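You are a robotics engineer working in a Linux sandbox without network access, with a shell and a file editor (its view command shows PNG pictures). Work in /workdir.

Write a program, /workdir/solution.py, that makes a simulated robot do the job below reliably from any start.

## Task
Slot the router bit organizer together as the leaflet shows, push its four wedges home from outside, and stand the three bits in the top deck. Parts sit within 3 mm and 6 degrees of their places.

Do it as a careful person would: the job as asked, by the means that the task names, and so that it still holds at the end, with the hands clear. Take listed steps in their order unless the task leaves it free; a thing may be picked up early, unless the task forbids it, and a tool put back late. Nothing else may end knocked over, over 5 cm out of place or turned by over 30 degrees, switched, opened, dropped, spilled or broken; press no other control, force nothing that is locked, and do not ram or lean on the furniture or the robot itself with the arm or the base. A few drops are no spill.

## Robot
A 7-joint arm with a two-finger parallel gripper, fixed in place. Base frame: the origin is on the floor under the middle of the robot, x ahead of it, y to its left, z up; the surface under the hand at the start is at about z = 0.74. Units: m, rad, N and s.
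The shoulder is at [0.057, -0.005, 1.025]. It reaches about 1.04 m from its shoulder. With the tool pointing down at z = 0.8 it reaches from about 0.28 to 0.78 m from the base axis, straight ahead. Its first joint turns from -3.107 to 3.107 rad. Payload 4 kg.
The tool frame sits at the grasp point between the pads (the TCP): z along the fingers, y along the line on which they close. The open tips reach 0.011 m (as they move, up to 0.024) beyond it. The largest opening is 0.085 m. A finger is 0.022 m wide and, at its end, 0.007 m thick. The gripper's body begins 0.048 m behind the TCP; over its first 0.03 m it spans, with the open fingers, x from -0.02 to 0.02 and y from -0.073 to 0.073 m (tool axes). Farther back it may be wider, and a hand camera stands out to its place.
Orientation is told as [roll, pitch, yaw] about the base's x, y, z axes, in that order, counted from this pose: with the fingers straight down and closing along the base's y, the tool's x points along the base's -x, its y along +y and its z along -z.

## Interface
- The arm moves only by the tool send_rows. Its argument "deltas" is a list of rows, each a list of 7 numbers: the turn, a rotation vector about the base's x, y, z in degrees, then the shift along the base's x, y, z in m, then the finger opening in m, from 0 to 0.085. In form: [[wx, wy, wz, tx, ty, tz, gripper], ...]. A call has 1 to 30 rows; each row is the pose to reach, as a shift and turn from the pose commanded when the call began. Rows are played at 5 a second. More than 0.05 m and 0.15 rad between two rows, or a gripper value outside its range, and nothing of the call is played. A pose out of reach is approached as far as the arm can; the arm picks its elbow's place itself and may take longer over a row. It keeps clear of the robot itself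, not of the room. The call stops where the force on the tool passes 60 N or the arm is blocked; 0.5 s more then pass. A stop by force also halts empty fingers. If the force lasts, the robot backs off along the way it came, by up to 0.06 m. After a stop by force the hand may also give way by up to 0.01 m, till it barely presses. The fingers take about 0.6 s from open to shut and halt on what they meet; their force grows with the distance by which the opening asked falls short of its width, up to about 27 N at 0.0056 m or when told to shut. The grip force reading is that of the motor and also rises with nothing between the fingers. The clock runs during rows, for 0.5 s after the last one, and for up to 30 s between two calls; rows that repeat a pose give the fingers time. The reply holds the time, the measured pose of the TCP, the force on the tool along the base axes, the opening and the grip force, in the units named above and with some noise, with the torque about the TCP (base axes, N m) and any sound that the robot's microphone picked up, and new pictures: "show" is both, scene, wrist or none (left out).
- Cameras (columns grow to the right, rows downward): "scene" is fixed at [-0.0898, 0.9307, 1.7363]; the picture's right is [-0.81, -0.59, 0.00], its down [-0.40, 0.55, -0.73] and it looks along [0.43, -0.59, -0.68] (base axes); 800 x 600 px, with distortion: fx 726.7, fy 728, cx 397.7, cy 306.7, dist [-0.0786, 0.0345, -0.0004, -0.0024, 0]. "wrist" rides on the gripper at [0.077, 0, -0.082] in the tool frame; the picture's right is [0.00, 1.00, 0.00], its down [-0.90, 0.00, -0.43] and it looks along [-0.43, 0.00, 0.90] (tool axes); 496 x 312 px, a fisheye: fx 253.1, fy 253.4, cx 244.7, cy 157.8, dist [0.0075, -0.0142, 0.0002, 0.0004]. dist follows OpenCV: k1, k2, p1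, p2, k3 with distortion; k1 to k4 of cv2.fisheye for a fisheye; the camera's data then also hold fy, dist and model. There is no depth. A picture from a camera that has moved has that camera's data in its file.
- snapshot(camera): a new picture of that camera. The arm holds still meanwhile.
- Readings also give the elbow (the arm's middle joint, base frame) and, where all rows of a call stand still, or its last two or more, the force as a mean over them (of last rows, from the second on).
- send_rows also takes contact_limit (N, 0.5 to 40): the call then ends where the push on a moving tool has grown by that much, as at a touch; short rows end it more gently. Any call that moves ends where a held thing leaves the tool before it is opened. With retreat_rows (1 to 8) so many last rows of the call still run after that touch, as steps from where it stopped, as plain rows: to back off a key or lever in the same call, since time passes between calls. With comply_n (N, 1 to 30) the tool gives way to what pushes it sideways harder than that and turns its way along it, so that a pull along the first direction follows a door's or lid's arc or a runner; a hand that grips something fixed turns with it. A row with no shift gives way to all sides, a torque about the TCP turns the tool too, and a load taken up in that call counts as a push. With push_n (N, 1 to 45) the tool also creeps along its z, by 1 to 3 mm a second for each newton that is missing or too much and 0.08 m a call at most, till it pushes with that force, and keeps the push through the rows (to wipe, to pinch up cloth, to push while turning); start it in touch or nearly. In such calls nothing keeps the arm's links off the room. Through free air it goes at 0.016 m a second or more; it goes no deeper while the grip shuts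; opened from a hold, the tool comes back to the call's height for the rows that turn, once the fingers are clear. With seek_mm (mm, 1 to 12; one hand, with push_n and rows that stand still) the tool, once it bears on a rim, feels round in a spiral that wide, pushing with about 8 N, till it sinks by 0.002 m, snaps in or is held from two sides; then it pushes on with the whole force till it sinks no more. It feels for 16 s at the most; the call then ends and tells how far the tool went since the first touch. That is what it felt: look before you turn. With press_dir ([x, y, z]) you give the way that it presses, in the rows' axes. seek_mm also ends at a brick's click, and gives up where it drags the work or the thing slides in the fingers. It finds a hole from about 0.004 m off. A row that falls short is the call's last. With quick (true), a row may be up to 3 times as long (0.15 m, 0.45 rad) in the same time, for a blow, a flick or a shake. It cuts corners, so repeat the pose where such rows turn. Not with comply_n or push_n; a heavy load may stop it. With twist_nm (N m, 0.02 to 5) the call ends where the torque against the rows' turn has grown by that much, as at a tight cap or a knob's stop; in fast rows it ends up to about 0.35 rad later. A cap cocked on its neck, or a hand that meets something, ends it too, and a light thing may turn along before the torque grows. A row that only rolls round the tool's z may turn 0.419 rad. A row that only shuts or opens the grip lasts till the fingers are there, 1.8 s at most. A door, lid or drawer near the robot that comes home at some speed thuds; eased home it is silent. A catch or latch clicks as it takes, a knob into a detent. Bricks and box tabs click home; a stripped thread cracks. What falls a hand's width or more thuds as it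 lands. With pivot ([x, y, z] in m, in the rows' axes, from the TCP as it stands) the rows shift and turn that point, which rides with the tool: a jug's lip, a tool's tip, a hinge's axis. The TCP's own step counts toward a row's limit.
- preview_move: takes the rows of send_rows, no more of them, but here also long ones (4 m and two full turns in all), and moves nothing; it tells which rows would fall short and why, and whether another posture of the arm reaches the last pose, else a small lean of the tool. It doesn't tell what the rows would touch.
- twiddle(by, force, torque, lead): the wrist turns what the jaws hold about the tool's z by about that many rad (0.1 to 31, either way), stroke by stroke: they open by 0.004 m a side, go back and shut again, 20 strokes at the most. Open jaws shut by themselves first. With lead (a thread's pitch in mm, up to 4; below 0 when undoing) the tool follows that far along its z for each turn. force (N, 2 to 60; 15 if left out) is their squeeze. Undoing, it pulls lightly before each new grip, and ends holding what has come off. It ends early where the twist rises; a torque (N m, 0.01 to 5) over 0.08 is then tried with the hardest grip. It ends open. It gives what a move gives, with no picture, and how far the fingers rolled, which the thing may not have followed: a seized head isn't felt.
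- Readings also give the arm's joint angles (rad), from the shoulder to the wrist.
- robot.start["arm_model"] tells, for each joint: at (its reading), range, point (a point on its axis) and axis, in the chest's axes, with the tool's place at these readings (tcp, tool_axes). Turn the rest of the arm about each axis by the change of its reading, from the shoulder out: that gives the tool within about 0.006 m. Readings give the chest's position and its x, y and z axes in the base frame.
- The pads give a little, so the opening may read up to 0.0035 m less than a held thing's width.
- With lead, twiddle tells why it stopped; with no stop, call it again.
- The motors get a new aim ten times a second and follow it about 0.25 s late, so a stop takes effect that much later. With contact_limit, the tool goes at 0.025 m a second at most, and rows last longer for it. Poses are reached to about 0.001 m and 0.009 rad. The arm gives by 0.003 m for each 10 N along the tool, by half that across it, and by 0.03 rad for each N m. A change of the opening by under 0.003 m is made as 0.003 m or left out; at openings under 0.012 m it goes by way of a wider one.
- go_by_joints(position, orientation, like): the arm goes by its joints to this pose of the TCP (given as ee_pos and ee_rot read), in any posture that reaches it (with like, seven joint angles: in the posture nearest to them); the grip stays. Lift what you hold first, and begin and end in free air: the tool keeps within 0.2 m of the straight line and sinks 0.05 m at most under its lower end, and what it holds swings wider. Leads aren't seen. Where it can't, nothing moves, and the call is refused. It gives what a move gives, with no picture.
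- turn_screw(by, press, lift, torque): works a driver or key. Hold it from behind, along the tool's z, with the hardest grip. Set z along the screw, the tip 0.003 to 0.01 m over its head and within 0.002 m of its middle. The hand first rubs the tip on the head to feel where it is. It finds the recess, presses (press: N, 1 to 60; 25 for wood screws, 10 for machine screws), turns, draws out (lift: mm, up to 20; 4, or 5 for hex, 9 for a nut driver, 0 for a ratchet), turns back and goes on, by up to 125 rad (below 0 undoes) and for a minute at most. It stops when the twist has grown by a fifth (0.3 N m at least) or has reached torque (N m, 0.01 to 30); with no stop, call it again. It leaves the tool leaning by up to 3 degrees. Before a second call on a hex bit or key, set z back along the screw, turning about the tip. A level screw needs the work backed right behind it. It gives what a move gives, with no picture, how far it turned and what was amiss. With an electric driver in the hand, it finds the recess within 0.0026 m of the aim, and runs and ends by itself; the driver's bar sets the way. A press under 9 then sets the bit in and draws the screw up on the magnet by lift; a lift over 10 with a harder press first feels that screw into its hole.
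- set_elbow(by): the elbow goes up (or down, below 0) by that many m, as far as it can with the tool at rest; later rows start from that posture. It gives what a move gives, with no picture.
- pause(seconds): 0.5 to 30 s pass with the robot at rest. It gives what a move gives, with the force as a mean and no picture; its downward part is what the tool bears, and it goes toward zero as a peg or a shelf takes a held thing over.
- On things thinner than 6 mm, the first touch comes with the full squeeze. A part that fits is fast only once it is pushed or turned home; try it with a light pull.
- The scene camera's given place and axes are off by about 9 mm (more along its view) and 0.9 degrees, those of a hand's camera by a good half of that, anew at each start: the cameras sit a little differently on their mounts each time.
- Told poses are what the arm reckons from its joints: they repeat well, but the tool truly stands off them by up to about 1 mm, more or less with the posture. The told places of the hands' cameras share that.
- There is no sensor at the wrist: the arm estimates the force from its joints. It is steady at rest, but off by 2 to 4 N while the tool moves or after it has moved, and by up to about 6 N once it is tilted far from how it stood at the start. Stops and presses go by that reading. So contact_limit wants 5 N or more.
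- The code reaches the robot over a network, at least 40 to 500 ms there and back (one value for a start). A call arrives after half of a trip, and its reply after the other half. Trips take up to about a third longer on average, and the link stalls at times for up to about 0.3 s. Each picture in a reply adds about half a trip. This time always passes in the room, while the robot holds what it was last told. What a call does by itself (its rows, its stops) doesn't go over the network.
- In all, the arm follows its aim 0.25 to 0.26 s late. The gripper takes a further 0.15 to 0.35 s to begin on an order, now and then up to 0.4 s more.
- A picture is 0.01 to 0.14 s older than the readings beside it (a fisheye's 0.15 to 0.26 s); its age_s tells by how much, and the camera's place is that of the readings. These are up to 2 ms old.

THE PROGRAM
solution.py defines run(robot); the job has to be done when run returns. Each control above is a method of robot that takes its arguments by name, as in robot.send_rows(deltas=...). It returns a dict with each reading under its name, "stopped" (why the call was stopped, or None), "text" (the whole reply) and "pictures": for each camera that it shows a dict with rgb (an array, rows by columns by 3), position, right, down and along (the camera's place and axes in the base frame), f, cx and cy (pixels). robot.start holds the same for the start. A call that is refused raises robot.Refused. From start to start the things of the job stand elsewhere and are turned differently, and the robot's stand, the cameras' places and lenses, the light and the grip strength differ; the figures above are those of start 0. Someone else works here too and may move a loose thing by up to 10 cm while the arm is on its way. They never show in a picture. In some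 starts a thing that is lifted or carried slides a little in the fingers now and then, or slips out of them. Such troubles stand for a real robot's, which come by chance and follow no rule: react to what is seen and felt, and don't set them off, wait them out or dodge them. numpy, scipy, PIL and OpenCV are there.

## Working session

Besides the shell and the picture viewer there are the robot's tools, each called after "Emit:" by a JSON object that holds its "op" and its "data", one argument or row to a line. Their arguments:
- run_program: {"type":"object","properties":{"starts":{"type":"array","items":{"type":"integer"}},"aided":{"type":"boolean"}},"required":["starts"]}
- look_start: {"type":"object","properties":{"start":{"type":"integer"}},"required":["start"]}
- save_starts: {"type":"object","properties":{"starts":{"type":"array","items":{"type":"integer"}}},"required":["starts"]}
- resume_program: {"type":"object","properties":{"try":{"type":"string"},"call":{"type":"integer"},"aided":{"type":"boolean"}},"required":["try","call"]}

Start 0 reads:
clock: 0.0
ee_pos: [0.5021, 0.0647, 1.0273]
ee_rot: [0.0, 0.0, 0.002]
force: [0.0, 0.0, 0.0]
torque: [0.0, 0.0, 0.0]
opening: 0.0853
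grip_force: 0.0
joint angles: [-0.534, 0.595, -1.159, 1.466, 0.546, 1.435, 2.508]
elbow: [0.254, -0.1249, 1.3759]
chest position: [0.0001, 0.0001, 1.0249]
chest axes: [[1.0, 0.0004, 0.0], [-0.0004, 1.0, 0.0], [0.0, 0.0, 1.0]]
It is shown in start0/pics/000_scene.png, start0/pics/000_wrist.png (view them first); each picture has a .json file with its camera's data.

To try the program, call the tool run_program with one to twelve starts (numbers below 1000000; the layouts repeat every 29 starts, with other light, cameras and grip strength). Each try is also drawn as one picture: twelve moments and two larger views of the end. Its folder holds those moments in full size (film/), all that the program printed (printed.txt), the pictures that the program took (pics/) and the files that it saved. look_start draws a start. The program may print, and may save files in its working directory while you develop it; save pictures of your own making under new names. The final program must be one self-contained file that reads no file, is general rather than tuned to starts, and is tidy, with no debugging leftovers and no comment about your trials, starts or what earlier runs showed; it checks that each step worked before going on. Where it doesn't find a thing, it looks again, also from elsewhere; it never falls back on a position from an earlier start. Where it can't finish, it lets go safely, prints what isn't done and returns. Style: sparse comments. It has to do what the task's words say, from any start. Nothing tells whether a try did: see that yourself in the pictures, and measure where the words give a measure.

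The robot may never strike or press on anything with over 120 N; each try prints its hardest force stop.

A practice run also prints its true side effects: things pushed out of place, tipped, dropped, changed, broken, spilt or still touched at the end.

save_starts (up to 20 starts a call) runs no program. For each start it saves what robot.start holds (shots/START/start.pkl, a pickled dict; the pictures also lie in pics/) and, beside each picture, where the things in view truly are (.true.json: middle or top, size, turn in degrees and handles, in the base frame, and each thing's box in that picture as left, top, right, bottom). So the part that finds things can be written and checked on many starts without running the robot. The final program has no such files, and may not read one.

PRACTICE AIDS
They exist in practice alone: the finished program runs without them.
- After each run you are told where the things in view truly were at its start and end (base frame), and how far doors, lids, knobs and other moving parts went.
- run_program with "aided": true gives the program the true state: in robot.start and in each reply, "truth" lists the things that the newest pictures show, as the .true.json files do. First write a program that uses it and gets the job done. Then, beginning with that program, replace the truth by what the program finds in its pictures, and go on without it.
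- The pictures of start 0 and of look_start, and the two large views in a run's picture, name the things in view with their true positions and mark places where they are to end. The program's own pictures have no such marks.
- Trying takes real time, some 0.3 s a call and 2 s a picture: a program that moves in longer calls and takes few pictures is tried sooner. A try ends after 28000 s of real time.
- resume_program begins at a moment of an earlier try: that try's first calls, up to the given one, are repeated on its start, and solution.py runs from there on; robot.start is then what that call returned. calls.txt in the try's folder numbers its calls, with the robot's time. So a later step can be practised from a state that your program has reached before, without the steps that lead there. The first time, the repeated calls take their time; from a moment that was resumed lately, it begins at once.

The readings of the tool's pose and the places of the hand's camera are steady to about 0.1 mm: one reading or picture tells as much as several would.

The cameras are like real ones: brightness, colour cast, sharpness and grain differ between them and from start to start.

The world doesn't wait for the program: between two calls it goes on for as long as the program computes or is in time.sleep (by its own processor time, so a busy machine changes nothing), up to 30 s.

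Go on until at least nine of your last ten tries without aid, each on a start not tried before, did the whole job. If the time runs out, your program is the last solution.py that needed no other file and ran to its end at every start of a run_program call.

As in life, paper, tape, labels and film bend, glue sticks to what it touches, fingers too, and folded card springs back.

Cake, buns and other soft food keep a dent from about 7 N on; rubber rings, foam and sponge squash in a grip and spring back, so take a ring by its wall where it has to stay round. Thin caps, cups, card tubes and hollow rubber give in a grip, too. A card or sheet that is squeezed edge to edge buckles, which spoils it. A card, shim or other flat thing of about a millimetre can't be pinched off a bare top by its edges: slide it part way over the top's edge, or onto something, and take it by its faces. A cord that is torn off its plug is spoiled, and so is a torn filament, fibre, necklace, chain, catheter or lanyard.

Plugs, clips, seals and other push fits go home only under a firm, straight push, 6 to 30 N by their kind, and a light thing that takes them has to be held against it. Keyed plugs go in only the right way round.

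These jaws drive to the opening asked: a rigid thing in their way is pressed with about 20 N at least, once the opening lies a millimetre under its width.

```bash
cd /workdir; ls -laR . | head -50; cat start0/pics/*.json; nproc; free -g; python3 -c "import cv2, numpy, scipy; print(cv2.__version__, numpy.__version__, scipy.__version__)"; python3 --version
```

```text
.:
total 16
drwxr-xr-x  4 agent agent 4096 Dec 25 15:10 .
drwxr-xr-x 22 root  root  4096 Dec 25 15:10 ..
drwxr-xr-x  2 agent agent 4096 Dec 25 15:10 pics
drwxr-xr-x  3 agent agent 4096 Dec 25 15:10 start0

./pics:
total 8
drwxr-xr-x 2 agent agent 4096 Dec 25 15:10 .
drwxr-xr-x 4 agent agent 4096 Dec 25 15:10 ..

./start0:
total 12
drwxr-xr-x 3 agent agent 4096 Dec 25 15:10 .
drwxr-xr-x 4 agent agent 4096 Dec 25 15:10 ..
drwxr-xr-x 2 agent agent 4096 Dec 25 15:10 pics

./start0/pics:
total 864
drwxr-xr-x 2 agent agent   4096 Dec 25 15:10 .
drwxr-xr-x 3 agent agent   4096 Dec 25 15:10 ..
-rw-r--r-- 1 agent agent    279 Jan  1  1970 000_scene.json
-rw-r--r-- 1 agent agent 657518 Jan  1  1970 000_scene.png
-rw-r--r-- 1 agent agent    268 Jan  1  1970 000_wrist.json
-rw-r--r-- 1 agent agent 205709 Jan  1  1970 000_wrist.png
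{"position": [-0.0898, 0.9307, 1.7363], "right": [-0.8092, -0.5875, 0.0], "down": [-0.4013, 0.5528, -0.7304], "along": [0.4291, -0.591, -0.6831], "f": 726.7, "cx": 397.7, "cy": 306.7, "fy": 728.0, "dist": [-0.0786, 0.0345, -0.0004, -0.0024, 0], "model": "radial", "age_s": 0.119}{"position": [0.4252, 0.0645, 1.1084], "right": [-0.0018, 1.0, 0.0], "down": [0.9026, 0.0016, 0.4305], "along": [0.4305, 0.0008, -0.9026], "f": 253.1, "cx": 244.7, "cy": 157.8, "fy": 253.4, "dist": [0.0075, -0.0142, 0.0002, 0.0004], "model": "fisheye", "age_s": 0.188}2
               total        used        free      shared  buff/cache   available
Mem:               3           0           3           0           0           3
Swap:              0           0           0
4.12.0 2.3.5 1.16.1
Python 3.13.15
```

View /workdir/start0/pics/000_scene.png

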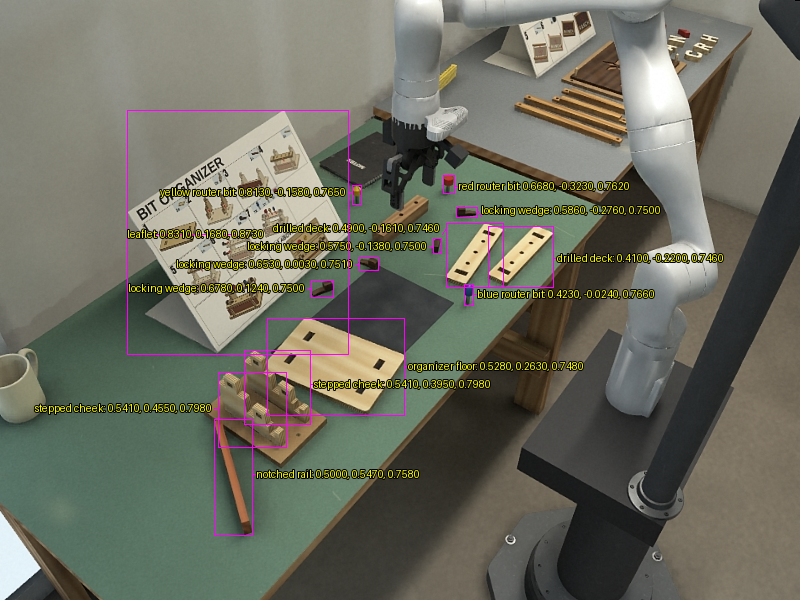

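View /workdir/start0/pics/000_wrist.png

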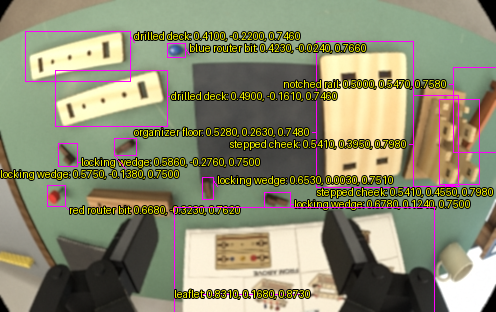

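Emit:
{"op": "save_starts", "data": {
  "starts": [0,1,2,3,4,5,6,7,8,9,10,11,12,13,14,15,16,17,18,19]
}}

```text
shots/0: start.pkl, pics/000_scene.true.json, pics/000_wrist.true.json
shots/1: start.pkl, pics/000_scene.true.json, pics/000_wrist.true.json
shots/2: start.pkl, pics/000_scene.true.json, pics/000_wrist.true.json
shots/3: start.pkl, pics/000_scene.true.json, pics/000_wrist.true.json
shots/4: start.pkl, pics/000_scene.true.json, pics/000_wrist.true.json
shots/5: start.pkl, pics/000_scene.true.json, pics/000_wrist.true.json
shots/6: start.pkl, pics/000_scene.true.json, pics/000_wrist.true.json
shots/7: start.pkl, pics/000_scene.true.json, pics/000_wrist.true.json
shots/8: start.pkl, pics/000_scene.true.json, pics/000_wrist.true.json
shots/9: start.pkl, pics/000_scene.true.json, pics/000_wrist.true.json
shots/10: start.pkl, pics/000_scene.true.json, pics/000_wrist.true.json
shots/11: start.pkl, pics/000_scene.true.json, pics/000_wrist.true.json
shots/12: start.pkl, pics/000_scene.true.json, pics/000_wrist.true.json
shots/13: start.pkl, pics/000_scene.true.json, pics/000_wrist.true.json
shots/14: start.pkl, pics/000_scene.true.json, pics/000_wrist.true.json
shots/15: start.pkl, pics/000_scene.true.json, pics/000_wrist.true.json
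shots/16: start.pkl, pics/000_scene.true.json, pics/000_wrist.true.json
shots/17: start.pkl, pics/000_scene.true.json, pics/000_wrist.true.json
shots/18: start.pkl, pics/000_scene.true.json, pics/000_wrist.true.json
shots/19: start.pkl, pics/000_scene.true.json, pics/000_wrist.true.json
```

Emit:
{"op": "look_start", "data": {
  "start": 1
}}

```text
clock: 0.0
ee_pos: [0.4309, 0.1597, 1.037]
ee_rot: [0.0, 0.0, 0.0]
force: [0.0, 0.0, 0.0]
torque: [0.0, 0.0, 0.0]
opening: 0.0852
grip_force: 0.1
joint angles: [-0.068, 0.305, -0.632, 1.59, 0.185, 1.307, 2.552]
elbow: [0.1819, -0.0149, 1.4268]
chest position: [-0.0001, 0.0, 1.0248]
chest axes: [[1.0, 0.0, 0.0], [0.0, 1.0, 0.0], [0.0, 0.0, 1.0]]
pictures: runs/002_start1/pics/000_scene.png, runs/002_start1/pics/000_wrist.png
```

```bash
cd /workdir; ls -R shots/0 runs; cat shots/0/pics/000_scene.true.json; echo; python3 -c "
import pickle
d=pickle.load(open('shots/0/start.pkl','rb'))
for k,v in d.items():
    if k=='pictures':
        for c,p in v.items(): print(c,{a:(b if a!='rgb' else b.shape) for a,b in p.items()})
    else: print(k,v)
"
```

```text
runs:
002_start1

runs/002_start1:
pics

runs/002_start1/pics:
000_scene.json
000_scene.png
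000_wrist.json
000_wrist.png

shots/0:
pics
start.pkl

shots/0/pics:
000_scene.json
000_scene.png
000_scene.true.json
000_wrist.json
000_wrist.png
000_wrist.true.json
{"time_s": 0.0, "things": [{"name": "organizer floor", "centre": [0.528, 0.263, 0.748], "size": [0.218, 0.148, 0.012], "yaw": 9.0, "tilt": 0, "foot_top_z": [0.742, 0.754], "box": [267, 318, 404, 415]}, {"name": "stepped cheek", "centre": [0.541, 0.395, 0.798], "size": [0.012, 0.131, 0.111], "yaw": -90.0, "tilt": 0, "foot_top_z": [0.743, 0.854], "box": [244, 350, 310, 424]}, {"name": "stepped cheek", "centre": [0.541, 0.455, 0.798], "size": [0.012, 0.131, 0.111], "yaw": -90.0, "tilt": 0, "foot_top_z": [0.743, 0.854], "box": [218, 372, 286, 447]}, {"name": "notched rail", "centre": [0.5, 0.547, 0.758], "size": [0.2, 0.012, 0.035], "yaw": -32.0, "tilt": 0, "foot_top_z": [0.74, 0.775], "box": [214, 419, 252, 535]}, {"name": "drilled deck", "centre": [0.41, -0.22, 0.746], "size": [0.208, 0.046, 0.012], "yaw": -90.0, "tilt": 0, "foot_top_z": [0.74, 0.752], "box": [488, 226, 553, 287]}, {"name": "locking wedge", "centre": [0.653, 0.003, 0.751], "size": [0.044, 0.012, 0.02], "yaw": -178.0, "tilt": 4, "foot_top_z": [0.74, 0.763], "box": [359, 257, 378, 270]}, {"name": "locking wedge", "centre": [0.586, -0.276, 0.75], "size": [0.044, 0.012, 0.02], "yaw": 43.0, "tilt": 0, "foot_top_z": [0.74, 0.76], "box": [456, 207, 477, 217]}, {"name": "drilled deck", "centre": [0.49, -0.161, 0.746], "size": [0.208, 0.046, 0.012], "yaw": -81.0, "tilt": 0, "foot_top_z": [0.74, 0.752], "box": [446, 223, 503, 287]}, {"name": "locking wedge", "centre": [0.678, 0.124, 0.75], "size": [0.044, 0.012, 0.02], "yaw": -113.0, "tilt": 0, "foot_top_z": [0.74, 0.76], "box": [311, 280, 333, 297]}, {"name": "locking wedge", "centre": [0.575, -0.138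, 0.75], "size": [0.044, 0.012, 0.02], "yaw": 117.0, "tilt": 0, "foot_top_z": [0.74, 0.76], "box": [433, 238, 441, 253]}, {"name": "red router bit", "centre": [0.668, -0.323, 0.762], "size": [0.025, 0.025, 0.044], "yaw": 22.0, "tilt": 0, "foot_top_z": [0.74, 0.784], "box": [443, 175, 454, 193]}, {"name": "yellow router bit", "centre": [0.813, -0.158, 0.765], "size": [0.019, 0.019, 0.05], "yaw": 155.0, "tilt": 0, "foot_top_z": [0.74, 0.79], "box": [352, 185, 361, 204]}, {"name": "blue router bit", "centre": [0.423, -0.024, 0.766], "size": [0.016, 0.016, 0.052], "yaw": -157.0, "tilt": 0, "foot_top_z": [0.74, 0.792], "box": [464, 284, 473, 305]}, {"name": "leaflet", "centre": [0.831, 0.168, 0.873], "size": [0.42, 0.193, 0.265], "yaw": -86.0, "tilt": 0, "foot_top_z": [0.74, 1.005], "box": [127, 110, 348, 354]}]}
stopped None
text clock: 0.0
ee_pos: [0.5021, 0.0647, 1.0273]
ee_rot: [0.0, 0.0, 0.002]
force: [0.0, 0.0, 0.0]
torque: [0.0, 0.0, 0.0]
opening: 0.0853
grip_force: 0.0
joint angles: [-0.534, 0.595, -1.159, 1.466, 0.546, 1.435, 2.508]
elbow: [0.254, -0.1249, 1.3759]
chest position: [0.0001, 0.0001, 1.0249]
chest axes: [[1.0, 0.0004, 0.0], [-0.0004, 1.0, 0.0], [0.0, 0.0, 1.0]]
clock 0.0
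ee_pos [0.5021, 0.0647, 1.0273]
ee_rot [0.0, 0.0, 0.002]
force [0.0, 0.0, 0.0]
torque [0.0, 0.0, 0.0]
opening 0.0853
grip_force 0.0
joint angles [-0.534, 0.595, -1.159, 1.466, 0.546, 1.435, 2.508]
elbow [0.254, -0.1249, 1.3759]
chest position [0.0001, 0.0001, 1.0249]
chest axes [[1.0, 0.0004, 0.0], [-0.0004, 1.0, 0.0], [0.0, 0.0, 1.0]]
scene {'position': array([-0.0898,  0.9307,  1.7363]), 'right': array([-0.8092, -0.5875,  0.    ]), 'down': array([-0.4013,  0.5528, -0.7304]), 'along': array([ 0.4291, -0.591 , -0.6831]), 'f': 726.7, 'cx': 397.7, 'cy': 306.7, 'fy': 728.0, 'dist': array([-0.0786,  0.0345, -0.0004, -0.0024,  0.    ]), 'model': 'radial', 'age_s': 0.119, 'rgb': (600, 800, 3)}
wrist {'position': array([0.4252, 0.0645, 1.1084]), 'right': array([-0.0018,  1.    ,  0.    ]), 'down': array([0.9026, 0.0016, 0.4305]), 'along': array([ 4.305e-01,  8.000e-04, -9.026e-01]), 'f': 253.1, 'cx': 244.7, 'cy': 157.8, 'fy': 253.4, 'dist': array([ 0.0075, -0.0142,  0.0002,  0.0004]), 'model': 'fisheye', 'age_s': 0.188, 'rgb': (312, 496, 3)}
arm_model {'at': [-0.5332, 0.59551, -1.15977, 1.4659, 0.54559, 1.43414, 2.50786], 'range': [[-3.05433, 3.05433], [-2.19911, 2.19911], [-3.05433, 3.05433], [0.03491, 2.53073], [-3.05433, 3.05433], [-2.04204, 2.04204], [-3.05433, 3.05433]], 'point': [[0.06, 0.0, -0.1284], [0.0573, -0.0046, 0.0], [0.1556, -0.0701, 0.1742], [0.2544, -0.1254, 0.3516], [0.4177, 0.0018, 0.3265], [0.502, 0.0642, 0.3121], [0.5019, 0.0643, 0.1446]], 'axis': [[0.0, 0.0, 1.0], [0.5083, 0.8612, 0.0], [-0.483, 0.2851, -0.8279], [-0.4504, 0.7299, 0.5141], [-0.7973, -0.588, 0.1362], [-0.5935, 0.8048, 0.0], [0.0, 0.0, 1.0]], 'slides': [False, False, False, False, False, False, False], 'tcp': [0.5019, 0.0644, 0.0026], 'tool_axes': [[-1.0, -0.0017, 0.0], [-0.0017, 1.0, 0.0],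 [0.0, 0.0, -1.0]]}
```

View /workdir/runs/002_start1/pics/000_scene.png

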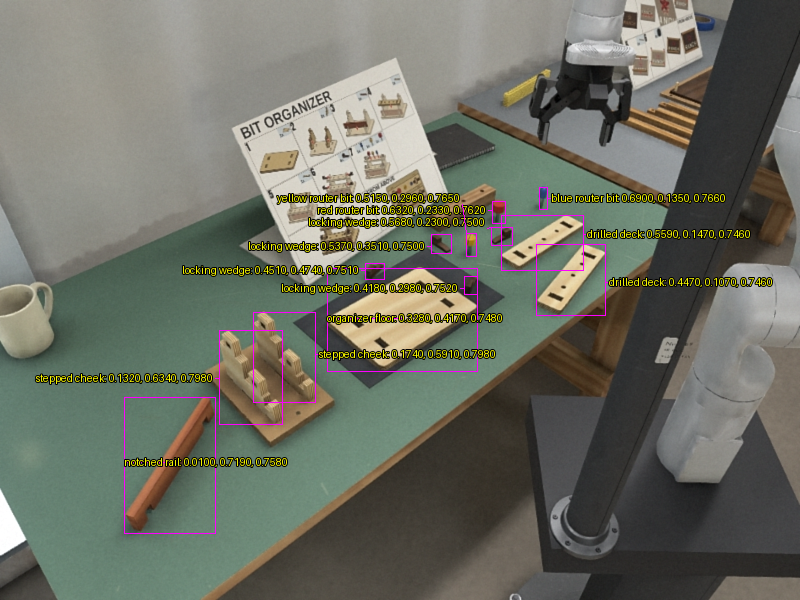

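Emit:
{"op": "save_starts", "data": {
  "starts": [20,21,22,23,24,25,26,27,28]
}}

```text
shots/20: start.pkl, pics/000_scene.true.json, pics/000_wrist.true.json
shots/21: start.pkl, pics/000_scene.true.json, pics/000_wrist.true.json
shots/22: start.pkl, pics/000_scene.true.json, pics/000_wrist.true.json
shots/23: start.pkl, pics/000_scene.true.json, pics/000_wrist.true.json
shots/24: start.pkl, pics/000_scene.true.json, pics/000_wrist.true.json
shots/25: start.pkl, pics/000_scene.true.json, pics/000_wrist.true.json
shots/26: start.pkl, pics/000_scene.true.json, pics/000_wrist.true.json
shots/27: start.pkl, pics/000_scene.true.json, pics/000_wrist.true.json
shots/28: start.pkl, pics/000_scene.true.json, pics/000_wrist.true.json
```

```bash
cd /workdir; mkdir -p v; cat > mont.py <<'E'
import cv2, numpy as np, pickle, sys
ims=[]
for s in range(29):
    d=pickle.load(open(f'shots/{s}/start.pkl','rb'))
    im=d['pictures']['scene']['rgb'][:,:,::-1].copy()
    cv2.putText(im,str(s),(10,40),0,1.3,(0,0,255),3)
    ims.append(im)
    print(s,d['ee_pos'],d['ee_rot'],d['pictures']['scene']['position'],d['pictures']['scene']['f'], d['pictures']['wrist']['f'],d['pictures']['wrist']['rgb'].shape)
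ims.append(ims[0]*0)
for k in range(5):
    a=ims[6*k:6*k+6]
    m=np.vstack([np.hstack(a[:3]),np.hstack(a[3:])])
    cv2.imwrite(f'v/m{k}.jpg',cv2.resize(m,None,fx=.8,fy=.8,interpolation=cv2.INTER_AREA))
E
python3 mont.py
```

```text
0 [0.5021, 0.0647, 1.0273] [0.0, 0.0, 0.002] [-0.0898  0.9307  1.7363] 726.7 253.1 (312, 496, 3)
1 [0.4309, 0.1597, 1.037] [0.0, 0.0, 0.0] [-0.4846  0.3989  1.4916] 648.9 253.1 (312, 496, 3)
2 [0.5134, 0.001, 1.0072] [0.0, 0.0, 0.0] [0.1875 0.9166 1.401 ] 584.5 253.1 (312, 496, 3)
3 [0.4121, 0.1346, 1.0789] [0.002, -0.002, 0.0] [ 0.0708 -0.4577  1.5566] 584.6 253.1 (312, 496, 3)
4 [0.0023, 0.4287, 1.0157] [0.0, 0.0, 0.0] [ 0.3633 -0.2765  1.5336] 587.4 253.1 (312, 496, 3)
5 [0.32, -0.3363, 1.0715] [0.002, 0.001, -0.002] [0.257  0.7383 1.6331] 587.8 253.1 (312, 496, 3)
6 [-0.0006, 0.3762, 1.0553] [0.0, 0.0, 0.0] [ 0.5176 -0.672   1.8228] 743.6 253.1 (312, 496, 3)
7 [0.452, 0.0804, 1.0802] [0.002, 0.002, 0.0] [ 0.8342 -0.21    1.4543] 533.9 253.1 (312, 496, 3)
8 [0.2672, 0.4389, 0.9982] [0.0, 0.0, 0.0] [-0.3181  0.8393  1.3715] 693.4 253.1 (312, 496, 3)
9 [0.4521, 0.1875, 1.0213] [0.0, 0.0, 0.0] [ 0.2283 -0.5257  1.6097] 580.9 253.1 (312, 496, 3)
10 [0.3013, 0.3574, 1.0783] [0.0, 0.002, 0.0] [ 0.5891 -0.1831  1.5678] 551.7 253.1 (312, 496, 3)
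11 [0.3605, -0.2853, 0.996] [0.0, 0.0, -0.002] [0.2521 0.6273 1.686 ] 459.2 253.1 (312, 496, 3)
12 [0.3892, -0.2942, 1.0137] [0.0, 0.0, 0.002] [0.0116 0.5266 1.6853] 541.1 253.1 (312, 496, 3)
13 [0.4626, -0.2361, 1.0498] [0.0, 0.0, 0.0] [0.1008 0.6877 1.5844] 541.0 253.1 (312, 496, 3)
14 [0.0913, 0.4575, 0.9971] [0.002, 0.0, 0.0] [ 0.4212 -0.4655  1.3994] 696.5 253.1 (312, 496, 3)
15 [0.4388, 0.3202, 1.0568] [0.0, 0.0, 0.0] [ 0.6736 -0.5589  1.9078] 743.6 253.1 (312, 496, 3)
16 [0.4817, -0.0835, 1.0224] [0.0, 0.0, 0.0] [ 0.1798 -0.7214  1.5375] 557.4 253.1 (312, 496, 3)
17 [0.229, 0.3991, 1.0732] [0.0, 0.0, 0.002] [-0.4929  0.6418  1.4273] 540.6 253.1 (312, 496, 3)
18 [0.4487, -0.0988, 1.0552] [0.0, -0.002, -0.002] [0.1013 0.5543 1.4706] 610.8 253.1 (312, 496, 3)
19 [0.5007, 0.2106, 0.9834] [0.0, 0.0, 0.0] [-0.734   0.4376  1.7055] 743.6 253.1 (312, 496, 3)
20 [0.4176, 0.1927, 1.025] [0.0, 0.0, 0.0] [-1.1929  0.6769  1.8205] 743.6 253.1 (312, 496, 3)
21 [0.0901, 0.4398, 1.0565] [0.0, 0.0, 0.0] [ 0.3216 -0.3291  1.6349] 743.6 253.1 (312, 496, 3)
22 [0.2029, 0.4128, 1.0795] [0.0, 0.0, 0.0] [ 0.4077 -0.4003  1.4351] 655.1 253.1 (312, 496, 3)
23 [0.2722, 0.3726, 1.0075] [0.0, 0.0, 0.0] [ 0.5929 -0.7612  1.5383] 743.6 253.1 (312, 496, 3)
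24 [0.0111, 0.4595, 1.0047] [0.0, 0.0, 0.0] [ 0.5508 -0.0259  1.6603] 500.3 253.1 (312, 496, 3)
25 [0.4482, 0.1032, 1.0891] [0.0, 0.0, 0.0] [-0.4002  0.5396  1.5409] 558.5 253.1 (312, 496, 3)
26 [0.3095, 0.2889, 1.0133] [0.0, 0.0, 0.0] [ 0.4457 -0.4076  1.4264] 697.0 253.1 (312, 496, 3)
27 [0.4649, 0.2821, 1.0418] [0.0, -0.002, 0.0] [ 0.2065 -0.53    1.4341] 580.2 253.1 (312, 496, 3)
28 [0.4803, 0.2544, 0.9926] [0.0, 0.0, 0.002] [-0.0728 -0.9759  1.6091] 743.6 253.1 (312, 496, 3)
```

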